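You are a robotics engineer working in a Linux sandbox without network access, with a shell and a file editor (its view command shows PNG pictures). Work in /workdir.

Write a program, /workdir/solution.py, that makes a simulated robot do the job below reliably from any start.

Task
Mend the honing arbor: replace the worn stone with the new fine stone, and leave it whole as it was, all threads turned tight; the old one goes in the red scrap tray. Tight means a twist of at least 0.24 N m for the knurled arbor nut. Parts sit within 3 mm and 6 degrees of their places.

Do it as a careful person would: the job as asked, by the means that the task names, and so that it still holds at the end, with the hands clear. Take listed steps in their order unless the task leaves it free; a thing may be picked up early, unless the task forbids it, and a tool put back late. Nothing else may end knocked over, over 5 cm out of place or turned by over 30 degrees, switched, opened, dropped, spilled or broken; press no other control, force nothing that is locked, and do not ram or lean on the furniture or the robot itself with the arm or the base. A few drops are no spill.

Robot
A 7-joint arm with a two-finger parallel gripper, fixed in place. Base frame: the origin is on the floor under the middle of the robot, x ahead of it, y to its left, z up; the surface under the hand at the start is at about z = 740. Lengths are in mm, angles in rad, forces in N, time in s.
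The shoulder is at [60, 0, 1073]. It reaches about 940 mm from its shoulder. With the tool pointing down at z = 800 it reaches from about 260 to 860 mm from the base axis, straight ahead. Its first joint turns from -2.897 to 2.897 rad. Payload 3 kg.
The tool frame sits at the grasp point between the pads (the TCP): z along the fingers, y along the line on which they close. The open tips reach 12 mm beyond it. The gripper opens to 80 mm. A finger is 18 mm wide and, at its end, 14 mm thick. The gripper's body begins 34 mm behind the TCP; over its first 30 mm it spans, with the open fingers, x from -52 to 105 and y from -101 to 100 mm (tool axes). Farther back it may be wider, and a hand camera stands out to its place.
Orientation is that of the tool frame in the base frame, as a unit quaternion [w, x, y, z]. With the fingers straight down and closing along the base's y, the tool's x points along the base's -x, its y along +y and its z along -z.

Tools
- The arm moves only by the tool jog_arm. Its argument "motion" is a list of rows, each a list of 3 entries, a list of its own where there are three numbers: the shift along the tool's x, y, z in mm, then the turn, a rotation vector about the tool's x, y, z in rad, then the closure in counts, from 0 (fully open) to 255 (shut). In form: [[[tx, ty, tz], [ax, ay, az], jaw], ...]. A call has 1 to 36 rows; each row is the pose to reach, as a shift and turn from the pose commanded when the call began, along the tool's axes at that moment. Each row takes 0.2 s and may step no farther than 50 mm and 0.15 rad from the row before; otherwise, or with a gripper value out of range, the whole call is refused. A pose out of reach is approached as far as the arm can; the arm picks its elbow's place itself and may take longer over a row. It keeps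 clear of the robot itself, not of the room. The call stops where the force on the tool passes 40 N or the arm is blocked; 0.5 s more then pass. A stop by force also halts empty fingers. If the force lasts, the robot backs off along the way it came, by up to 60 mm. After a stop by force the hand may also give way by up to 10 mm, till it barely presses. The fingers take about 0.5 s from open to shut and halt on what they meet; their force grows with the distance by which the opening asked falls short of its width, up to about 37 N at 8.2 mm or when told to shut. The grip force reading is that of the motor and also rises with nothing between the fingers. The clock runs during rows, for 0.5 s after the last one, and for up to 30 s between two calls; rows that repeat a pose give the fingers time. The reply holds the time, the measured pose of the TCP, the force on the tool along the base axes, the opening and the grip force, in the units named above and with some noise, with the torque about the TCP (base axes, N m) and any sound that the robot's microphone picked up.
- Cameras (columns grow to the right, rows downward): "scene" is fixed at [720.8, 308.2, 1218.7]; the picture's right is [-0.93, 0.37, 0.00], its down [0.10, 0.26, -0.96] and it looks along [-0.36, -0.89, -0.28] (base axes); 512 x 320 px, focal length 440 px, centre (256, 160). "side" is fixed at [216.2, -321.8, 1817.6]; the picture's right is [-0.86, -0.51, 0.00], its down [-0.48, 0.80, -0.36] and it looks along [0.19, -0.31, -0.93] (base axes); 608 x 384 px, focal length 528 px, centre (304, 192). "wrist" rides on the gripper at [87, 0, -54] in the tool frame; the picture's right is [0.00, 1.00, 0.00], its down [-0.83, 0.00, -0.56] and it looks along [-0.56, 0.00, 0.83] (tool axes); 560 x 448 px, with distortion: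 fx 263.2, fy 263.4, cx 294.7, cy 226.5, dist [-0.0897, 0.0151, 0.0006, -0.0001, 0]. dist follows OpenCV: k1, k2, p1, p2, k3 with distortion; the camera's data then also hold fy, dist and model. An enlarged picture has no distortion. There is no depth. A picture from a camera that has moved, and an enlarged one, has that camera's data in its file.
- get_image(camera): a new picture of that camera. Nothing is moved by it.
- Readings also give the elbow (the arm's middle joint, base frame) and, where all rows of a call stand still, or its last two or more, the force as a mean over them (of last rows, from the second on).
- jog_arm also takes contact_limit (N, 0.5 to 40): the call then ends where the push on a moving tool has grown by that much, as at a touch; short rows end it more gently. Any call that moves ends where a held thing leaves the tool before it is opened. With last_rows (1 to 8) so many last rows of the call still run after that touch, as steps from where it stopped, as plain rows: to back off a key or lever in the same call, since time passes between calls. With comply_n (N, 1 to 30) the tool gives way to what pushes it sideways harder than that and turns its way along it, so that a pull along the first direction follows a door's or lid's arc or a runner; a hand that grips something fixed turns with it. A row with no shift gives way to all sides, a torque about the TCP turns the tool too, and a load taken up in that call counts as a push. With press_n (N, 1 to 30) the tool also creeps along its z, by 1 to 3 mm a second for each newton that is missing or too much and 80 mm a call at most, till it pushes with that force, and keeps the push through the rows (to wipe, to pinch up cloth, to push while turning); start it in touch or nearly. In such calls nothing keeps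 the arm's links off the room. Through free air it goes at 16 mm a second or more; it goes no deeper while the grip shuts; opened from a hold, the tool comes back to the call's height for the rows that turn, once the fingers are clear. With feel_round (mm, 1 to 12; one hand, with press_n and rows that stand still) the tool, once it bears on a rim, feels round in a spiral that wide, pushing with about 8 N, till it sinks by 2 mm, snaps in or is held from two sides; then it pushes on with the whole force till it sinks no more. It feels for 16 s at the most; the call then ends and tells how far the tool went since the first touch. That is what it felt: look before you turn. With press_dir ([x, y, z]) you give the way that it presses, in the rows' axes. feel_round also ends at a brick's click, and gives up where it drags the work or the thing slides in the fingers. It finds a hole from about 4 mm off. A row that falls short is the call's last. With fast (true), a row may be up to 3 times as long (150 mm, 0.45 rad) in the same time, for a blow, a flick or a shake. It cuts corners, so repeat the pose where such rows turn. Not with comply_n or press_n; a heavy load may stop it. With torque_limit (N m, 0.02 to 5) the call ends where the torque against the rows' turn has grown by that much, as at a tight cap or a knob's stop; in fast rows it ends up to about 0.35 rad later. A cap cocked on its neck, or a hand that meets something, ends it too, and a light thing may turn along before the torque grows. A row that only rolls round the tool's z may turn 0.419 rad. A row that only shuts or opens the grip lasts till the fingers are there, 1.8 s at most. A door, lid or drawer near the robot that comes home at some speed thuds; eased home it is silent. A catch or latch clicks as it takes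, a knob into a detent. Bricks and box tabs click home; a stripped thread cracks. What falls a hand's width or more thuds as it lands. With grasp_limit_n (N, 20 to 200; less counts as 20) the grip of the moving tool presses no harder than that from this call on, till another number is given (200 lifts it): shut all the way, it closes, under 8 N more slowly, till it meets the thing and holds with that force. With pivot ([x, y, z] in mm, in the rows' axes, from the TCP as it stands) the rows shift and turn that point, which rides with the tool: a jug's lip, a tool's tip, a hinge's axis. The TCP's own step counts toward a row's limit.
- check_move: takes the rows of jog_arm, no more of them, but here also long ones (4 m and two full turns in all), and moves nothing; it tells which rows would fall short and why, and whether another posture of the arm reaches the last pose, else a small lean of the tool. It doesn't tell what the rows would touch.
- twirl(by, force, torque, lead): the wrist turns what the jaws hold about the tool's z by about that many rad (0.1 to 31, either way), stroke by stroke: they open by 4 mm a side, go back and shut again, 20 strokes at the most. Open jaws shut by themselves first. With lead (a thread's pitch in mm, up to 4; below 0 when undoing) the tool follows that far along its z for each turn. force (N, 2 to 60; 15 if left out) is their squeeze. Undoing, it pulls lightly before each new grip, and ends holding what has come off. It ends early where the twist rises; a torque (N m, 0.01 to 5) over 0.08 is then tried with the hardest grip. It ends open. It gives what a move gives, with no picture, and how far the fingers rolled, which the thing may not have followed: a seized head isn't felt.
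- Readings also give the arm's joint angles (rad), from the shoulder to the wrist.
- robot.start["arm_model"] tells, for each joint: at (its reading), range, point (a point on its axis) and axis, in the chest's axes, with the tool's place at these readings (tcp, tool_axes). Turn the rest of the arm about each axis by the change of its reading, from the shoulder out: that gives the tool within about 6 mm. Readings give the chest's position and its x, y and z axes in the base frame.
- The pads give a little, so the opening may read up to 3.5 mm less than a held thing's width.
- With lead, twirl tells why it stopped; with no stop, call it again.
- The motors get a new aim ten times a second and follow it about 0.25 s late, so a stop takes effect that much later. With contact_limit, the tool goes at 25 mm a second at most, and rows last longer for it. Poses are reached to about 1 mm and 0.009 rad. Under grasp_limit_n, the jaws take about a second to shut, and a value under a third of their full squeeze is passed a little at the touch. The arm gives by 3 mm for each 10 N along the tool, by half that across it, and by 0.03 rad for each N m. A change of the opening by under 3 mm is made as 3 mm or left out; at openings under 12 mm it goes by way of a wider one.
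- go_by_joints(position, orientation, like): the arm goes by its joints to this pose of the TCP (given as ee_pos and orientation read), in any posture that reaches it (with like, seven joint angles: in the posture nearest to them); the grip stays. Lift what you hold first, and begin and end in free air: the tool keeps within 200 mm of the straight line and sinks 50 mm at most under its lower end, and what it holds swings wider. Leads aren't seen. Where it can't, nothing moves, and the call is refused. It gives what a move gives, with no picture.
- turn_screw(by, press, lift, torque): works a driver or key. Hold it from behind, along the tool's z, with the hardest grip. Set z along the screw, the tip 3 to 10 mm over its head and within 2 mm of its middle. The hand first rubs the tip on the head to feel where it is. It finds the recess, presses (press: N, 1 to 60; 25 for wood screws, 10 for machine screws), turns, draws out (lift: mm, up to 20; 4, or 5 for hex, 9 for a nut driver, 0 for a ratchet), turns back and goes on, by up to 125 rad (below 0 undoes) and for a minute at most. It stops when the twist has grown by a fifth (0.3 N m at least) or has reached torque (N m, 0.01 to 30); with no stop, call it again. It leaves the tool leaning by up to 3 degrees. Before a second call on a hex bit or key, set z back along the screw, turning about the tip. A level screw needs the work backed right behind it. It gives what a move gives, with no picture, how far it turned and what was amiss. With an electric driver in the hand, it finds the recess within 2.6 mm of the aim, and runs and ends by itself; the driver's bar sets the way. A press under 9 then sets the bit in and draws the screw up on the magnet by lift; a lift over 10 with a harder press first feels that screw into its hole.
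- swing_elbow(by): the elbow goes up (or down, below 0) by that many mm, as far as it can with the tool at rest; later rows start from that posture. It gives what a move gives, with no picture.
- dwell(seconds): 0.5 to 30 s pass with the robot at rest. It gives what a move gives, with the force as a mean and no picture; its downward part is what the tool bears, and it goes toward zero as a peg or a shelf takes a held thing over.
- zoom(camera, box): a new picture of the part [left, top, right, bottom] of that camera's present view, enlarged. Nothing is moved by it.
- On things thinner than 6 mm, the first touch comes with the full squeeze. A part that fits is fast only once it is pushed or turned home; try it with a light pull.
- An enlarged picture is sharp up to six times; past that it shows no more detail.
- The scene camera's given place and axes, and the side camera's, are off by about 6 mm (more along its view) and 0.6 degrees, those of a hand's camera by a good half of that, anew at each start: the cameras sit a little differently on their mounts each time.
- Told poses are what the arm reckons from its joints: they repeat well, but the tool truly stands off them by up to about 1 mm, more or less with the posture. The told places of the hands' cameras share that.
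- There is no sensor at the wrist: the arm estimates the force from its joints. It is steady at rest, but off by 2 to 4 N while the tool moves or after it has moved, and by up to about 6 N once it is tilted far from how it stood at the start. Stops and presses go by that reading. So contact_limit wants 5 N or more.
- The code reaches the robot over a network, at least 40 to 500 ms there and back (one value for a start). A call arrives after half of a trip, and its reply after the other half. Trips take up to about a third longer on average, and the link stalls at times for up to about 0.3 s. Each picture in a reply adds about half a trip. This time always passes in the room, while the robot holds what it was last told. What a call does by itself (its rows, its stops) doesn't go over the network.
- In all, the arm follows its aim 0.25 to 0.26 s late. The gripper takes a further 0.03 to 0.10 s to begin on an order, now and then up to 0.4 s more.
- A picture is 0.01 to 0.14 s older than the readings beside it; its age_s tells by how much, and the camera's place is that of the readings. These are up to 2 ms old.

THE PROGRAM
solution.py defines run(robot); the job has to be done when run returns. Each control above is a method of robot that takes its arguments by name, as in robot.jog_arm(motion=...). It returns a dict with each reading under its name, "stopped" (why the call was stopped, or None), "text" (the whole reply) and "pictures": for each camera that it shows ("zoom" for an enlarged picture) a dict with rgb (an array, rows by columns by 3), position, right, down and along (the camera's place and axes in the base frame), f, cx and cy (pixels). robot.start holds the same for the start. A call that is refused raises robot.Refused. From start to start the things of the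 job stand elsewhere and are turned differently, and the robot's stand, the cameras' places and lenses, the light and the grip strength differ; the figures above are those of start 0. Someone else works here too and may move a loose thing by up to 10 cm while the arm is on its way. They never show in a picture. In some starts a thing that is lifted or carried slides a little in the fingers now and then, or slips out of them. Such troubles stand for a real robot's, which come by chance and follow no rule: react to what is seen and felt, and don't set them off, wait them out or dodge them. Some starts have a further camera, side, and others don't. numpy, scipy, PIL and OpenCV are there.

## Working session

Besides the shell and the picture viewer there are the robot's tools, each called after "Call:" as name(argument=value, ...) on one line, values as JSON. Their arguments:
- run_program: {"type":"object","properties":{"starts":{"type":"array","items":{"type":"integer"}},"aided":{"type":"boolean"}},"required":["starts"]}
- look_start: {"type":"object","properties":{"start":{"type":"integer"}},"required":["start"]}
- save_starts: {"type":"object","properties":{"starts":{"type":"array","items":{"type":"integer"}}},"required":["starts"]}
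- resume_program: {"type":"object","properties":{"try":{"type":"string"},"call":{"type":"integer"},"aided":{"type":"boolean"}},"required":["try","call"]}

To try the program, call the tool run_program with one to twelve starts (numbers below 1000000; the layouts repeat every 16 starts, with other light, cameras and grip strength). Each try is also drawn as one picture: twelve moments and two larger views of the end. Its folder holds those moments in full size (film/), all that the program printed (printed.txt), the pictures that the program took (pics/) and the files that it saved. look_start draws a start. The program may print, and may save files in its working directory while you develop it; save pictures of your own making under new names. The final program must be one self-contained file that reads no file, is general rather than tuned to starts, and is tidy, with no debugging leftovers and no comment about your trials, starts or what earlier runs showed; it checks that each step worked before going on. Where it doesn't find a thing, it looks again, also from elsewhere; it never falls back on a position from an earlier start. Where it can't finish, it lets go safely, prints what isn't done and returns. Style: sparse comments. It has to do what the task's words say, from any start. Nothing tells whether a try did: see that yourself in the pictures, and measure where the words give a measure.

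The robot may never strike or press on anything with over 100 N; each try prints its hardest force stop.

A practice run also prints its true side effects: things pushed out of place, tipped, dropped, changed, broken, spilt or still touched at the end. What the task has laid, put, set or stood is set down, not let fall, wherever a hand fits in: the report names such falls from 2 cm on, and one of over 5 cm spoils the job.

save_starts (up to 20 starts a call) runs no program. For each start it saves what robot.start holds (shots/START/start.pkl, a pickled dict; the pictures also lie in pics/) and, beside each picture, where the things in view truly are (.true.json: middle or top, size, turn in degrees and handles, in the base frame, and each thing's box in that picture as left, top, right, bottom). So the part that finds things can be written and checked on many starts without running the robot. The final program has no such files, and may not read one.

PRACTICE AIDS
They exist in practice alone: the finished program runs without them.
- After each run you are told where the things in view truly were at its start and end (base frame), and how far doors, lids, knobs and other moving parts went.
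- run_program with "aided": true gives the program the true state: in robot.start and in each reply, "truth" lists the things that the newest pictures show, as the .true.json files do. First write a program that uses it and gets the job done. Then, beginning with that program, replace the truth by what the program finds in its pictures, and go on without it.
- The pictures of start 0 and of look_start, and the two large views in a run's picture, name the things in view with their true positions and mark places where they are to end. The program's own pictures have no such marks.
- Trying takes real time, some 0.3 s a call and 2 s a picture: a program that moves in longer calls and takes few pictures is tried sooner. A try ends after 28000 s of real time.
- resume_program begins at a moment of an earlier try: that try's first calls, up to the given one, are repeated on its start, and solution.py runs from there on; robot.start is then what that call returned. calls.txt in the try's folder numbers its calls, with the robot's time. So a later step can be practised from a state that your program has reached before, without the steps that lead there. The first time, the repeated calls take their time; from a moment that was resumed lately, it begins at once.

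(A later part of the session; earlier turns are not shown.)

View /workdir/runs/052_start533/film.png

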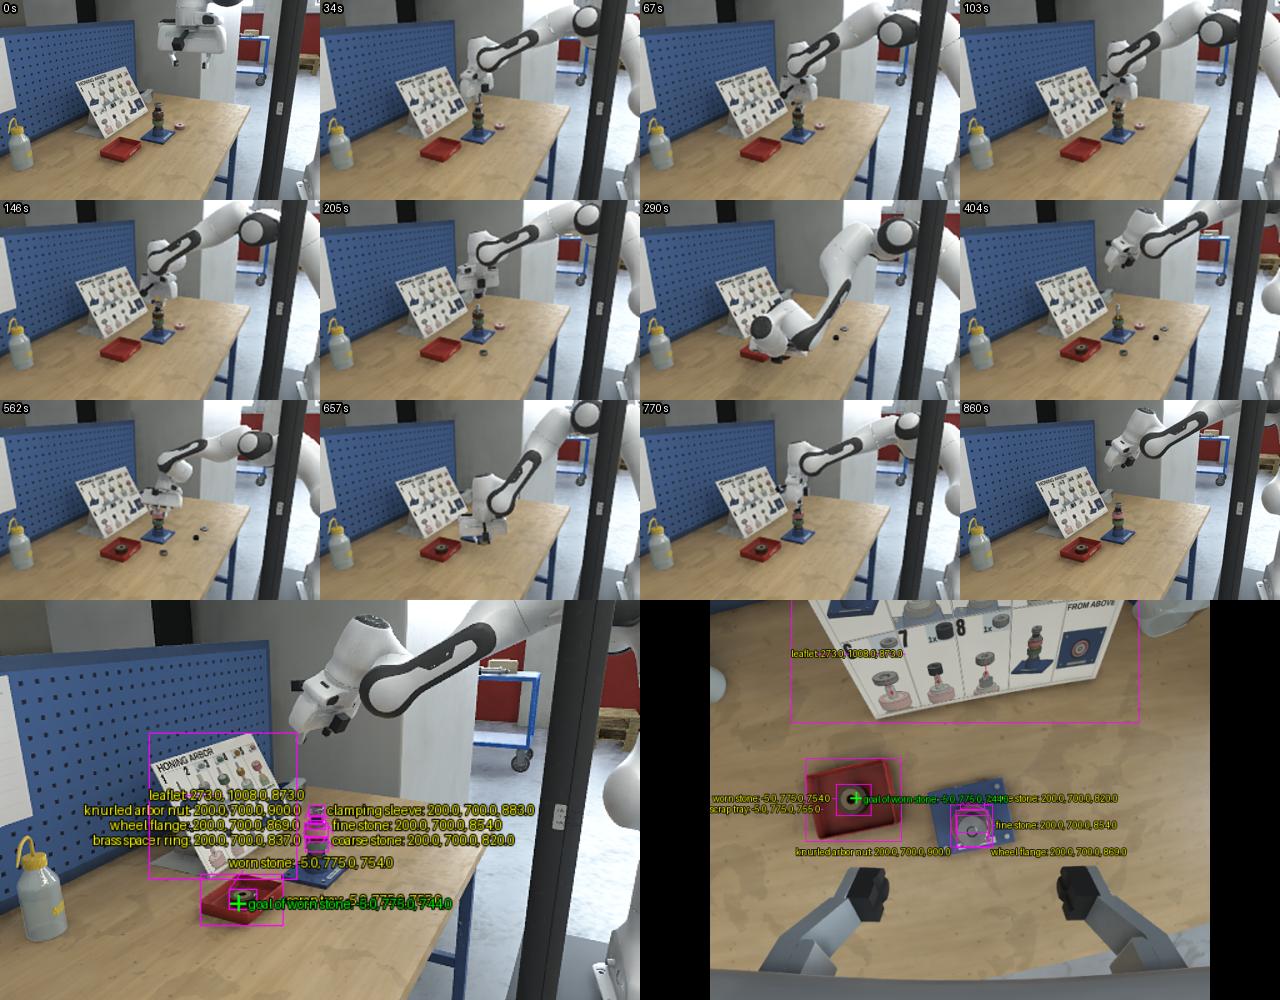

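Call:
run_program(starts=[536,537,538,539])

```text
start 536: the program ran to its end; ended at 620 s after 405 calls; force stops 0; side effects: none; picture: runs/053_start536/film.png
truly, at the start (base frame, mm): wheel flange middle [200.0, 700.0, 805.0], turned 0.0 degrees; coarse stone middle [200.0, 700.0, 820.0], turned 0.0 degrees; brass spacer ring middle [200.0, 700.0, 837.0], turned 0.0 degrees; fine stone middle [264.0, 544.0, 750.0], turned -118.0 degrees; wheel flange middle [200.0, 700.0, 869.0], turned 0.0 degrees; clamping sleeve middle [200.0, 700.0, 883.0], turned 0.0 degrees; knurled arbor nut middle [200.0, 700.0, 900.0], turned 0.0 degrees; worn stone middle [200.0, 700.0, 854.0], turned 0.0 degrees; red scrap tray inside top [-5.0, 775.0, 744.0], turned 0.0 degrees
truly, at the end (base frame, mm): wheel flange middle [200.0, 700.0, 805.0], turned -3.0 degrees; coarse stone middle [200.0, 700.0, 820.0], turned -3.0 degrees; brass spacer ring middle [200.0, 700.0, 837.0], turned -4.0 degrees; fine stone middle [200.0, 700.0, 854.0], turned -143.0 degrees; wheel flange middle [200.0, 700.0, 869.0], turned -96.0 degrees; clamping sleeve middle [200.0, 700.0, 883.0], turned -8.0 degrees; knurled arbor nut middle [200.0, 700.0, 900.0], turned 144.0 degrees; worn stone middle [-5.0, 776.0, 754.0], turned -164.0 degrees; red scrap tray inside top [-5.0, 775.0, 744.0], turned 0.0 degrees; scrap tray middle [-5.0, 775.0, 755.0], turned 0.0 degrees; leaflet middle [259.0, 1009.0, 873.0], turned -10.0 degrees
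The nut took a twist of 0.55 N m.
Done.

start 537: the program ran to its end; ended at 791 s after 440 calls; force stops 0; side effects: none; picture: runs/053_start537/film.png
truly, at the start (base frame, mm): wheel flange middle [636.0, 424.0, 805.0], turned -45.0 degrees; coarse stone middle [636.0, 424.0, 820.0], turned -45.0 degrees; brass spacer ring middle [636.0, 424.0, 837.0], turned -45.0 degrees; fine stone middle [726.0, 475.0, 750.0], turned 40.0 degrees; wheel flange middle [636.0, 424.0, 869.0], turned -45.0 degrees; clamping sleeve middle [636.0, 424.0, 883.0], turned -45.0 degrees; knurled arbor nut middle [636.0, 424.0, 900.0], turned -45.0 degrees; worn stone middle [636.0, 424.0, 854.0], turned -45.0 degrees; red scrap tray inside top [544.0, 622.0, 744.0], turned -45.0 degrees
truly, at the end (base frame, mm): wheel flange middle [636.0, 424.0, 805.0], turned -47.0 degrees; coarse stone middle [636.0, 424.0, 820.0], turned -47.0 degrees; brass spacer ring middle [636.0, 424.0, 837.0], turned -47.0 degrees; fine stone middle [637.0, 424.0, 854.0], turned 20.0 degrees; wheel flange middle [636.0, 424.0, 869.0], turned 13.0 degrees; clamping sleeve middle [637.0, 424.0, 883.0], turned -51.0 degrees; knurled arbor nut middle [636.0, 424.0, 900.0], turned 102.0 degrees; worn stone middle [545.0, 624.0, 754.0], turned -149.0 degrees; red scrap tray inside top [544.0, 622.0, 744.0], turned -45.0 degrees; scrap tray middle [544.0, 622.0, 755.0], turned -45.0 degrees
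The nut took a twist of 0.62 N m.
Done.

start 538: the program ran to its end; ended at 613 s after 405 calls; force stops 0; side effects: none; picture: runs/053_start538/film.png
truly, at the start (base frame, mm): wheel flange middle [353.0, -636.0, 805.0], turned -135.0 degrees; coarse stone middle [353.0, -636.0, 820.0], turned -135.0 degrees; brass spacer ring middle [353.0, -636.0, 837.0], turned -135.0 degrees; fine stone middle [222.0, -853.0, 750.0], turned -137.0 degrees; wheel flange middle [353.0, -636.0, 869.0], turned -135.0 degrees; clamping sleeve middle [353.0, -636.0, 883.0], turned -135.0 degrees; knurled arbor nut middle [353.0, -636.0, 900.0], turned -135.0 degrees; worn stone middle [353.0, -636.0, 854.0], turned -135.0 degrees; red scrap tray inside top [551.0, -545.0, 744.0], turned -135.0 degrees
truly, at the end (base frame, mm): wheel flange middle [353.0, -636.0, 805.0], turned -137.0 degrees; coarse stone middle [353.0, -636.0, 820.0], turned -137.0 degrees; brass spacer ring middle [353.0, -636.0, 837.0], turned -138.0 degrees; fine stone middle [353.0, -637.0, 854.0], turned -113.0 degrees; wheel flange middle [353.0, -637.0, 869.0], turned 160.0 degrees; clamping sleeve middle [353.0, -637.0, 883.0], turned 174.0 degrees; knurled arbor nut middle [353.0, -636.0, 900.0], turned -4.0 degrees; worn stone middle [552.0, -544.0, 754.0], turned 18.0 degrees; red scrap tray inside top [551.0, -545.0, 744.0], turned -135.0 degrees; leaflet middle [531.0, -852.0, 873.0], turned -140.0 degrees; scrap tray middle [551.0, -545.0, 755.0], turned -135.0 degrees
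The nut took a twist of 0.44 N m.
Done.

start 539: the program ran to its end; ended at 732 s after 414 calls; force stops 0; side effects: none; picture: runs/053_start539/film.png
truly, at the start (base frame, mm): wheel flange middle [354.0, -636.0, 805.0], turned -135.0 degrees; coarse stone middle [354.0, -636.0, 820.0], turned -135.0 degrees; brass spacer ring middle [354.0, -636.0, 837.0], turned -135.0 degrees; fine stone middle [238.0, -680.0, 750.0], turned -82.0 degrees; wheel flange middle [354.0, -636.0, 869.0], turned -135.0 degrees; clamping sleeve middle [354.0, -636.0, 883.0], turned -135.0 degrees; knurled arbor nut middle [354.0, -636.0, 900.0], turned -135.0 degrees; worn stone middle [354.0, -636.0, 854.0], turned -135.0 degrees; red scrap tray inside top [552.0, -544.0, 744.0], turned -135.0 degrees
truly, at the end (base frame, mm): wheel flange middle [354.0, -636.0, 805.0], turned -136.0 degrees; coarse stone middle [354.0, -636.0, 820.0], turned -136.0 degrees; brass spacer ring middle [354.0, -636.0, 837.0], turned -137.0 degrees; fine stone middle [354.0, -636.0, 854.0], turned -75.0 degrees; wheel flange middle [353.0, -637.0, 869.0], turned -139.0 degrees; clamping sleeve middle [354.0, -636.0, 883.0], turned 175.0 degrees; knurled arbor nut middle [354.0, -636.0, 900.0], turned 12.0 degrees; worn stone middle [553.0, -546.0, 754.0], turned 168.0 degrees; red scrap tray inside top [552.0, -544.0, 744.0], turned -135.0 degrees; scrap tray middle [552.0, -544.0, 755.0], turned -135.0 degrees; leaflet middle [521.0, -963.0, 873.0], turned -127.0 degrees
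The nut took a twist of 0.40 N m.
Done.
```

```bash
cd /workdir && md5sum solution.py final_v3.py; grep -il "leant" runs/05[23]*/*.txt; grep -c "slipped" runs/05[23]*/printed.txt | tr '\n' ' '; grep -h twist runs/05[23]*/printed.txt | sort | sed -n '1p;$p'
```

```text
676fb3046fa860f7616d381223e53651  solution.py
676fb3046fa860f7616d381223e53651  final_v3.py
runs/052_start524/printed.txt:0 runs/052_start525/printed.txt:1 runs/052_start526/printed.txt:0 runs/052_start527/printed.txt:0 runs/052_start528/printed.txt:0 runs/052_start529/printed.txt:0 runs/052_start530/printed.txt:1 runs/052_start531/printed.txt:1 runs/052_start532/printed.txt:1 runs/052_start533/printed.txt:2 runs/052_start534/printed.txt:1 runs/052_start535/printed.txt:0 runs/053_start536/printed.txt:0 runs/053_start537/printed.txt:0 runs/053_start538/printed.txt:0 runs/053_start539/printed.txt:0 The nut took a twist of 0.40 N m.
The nut took a twist of 0.62 N m.
```

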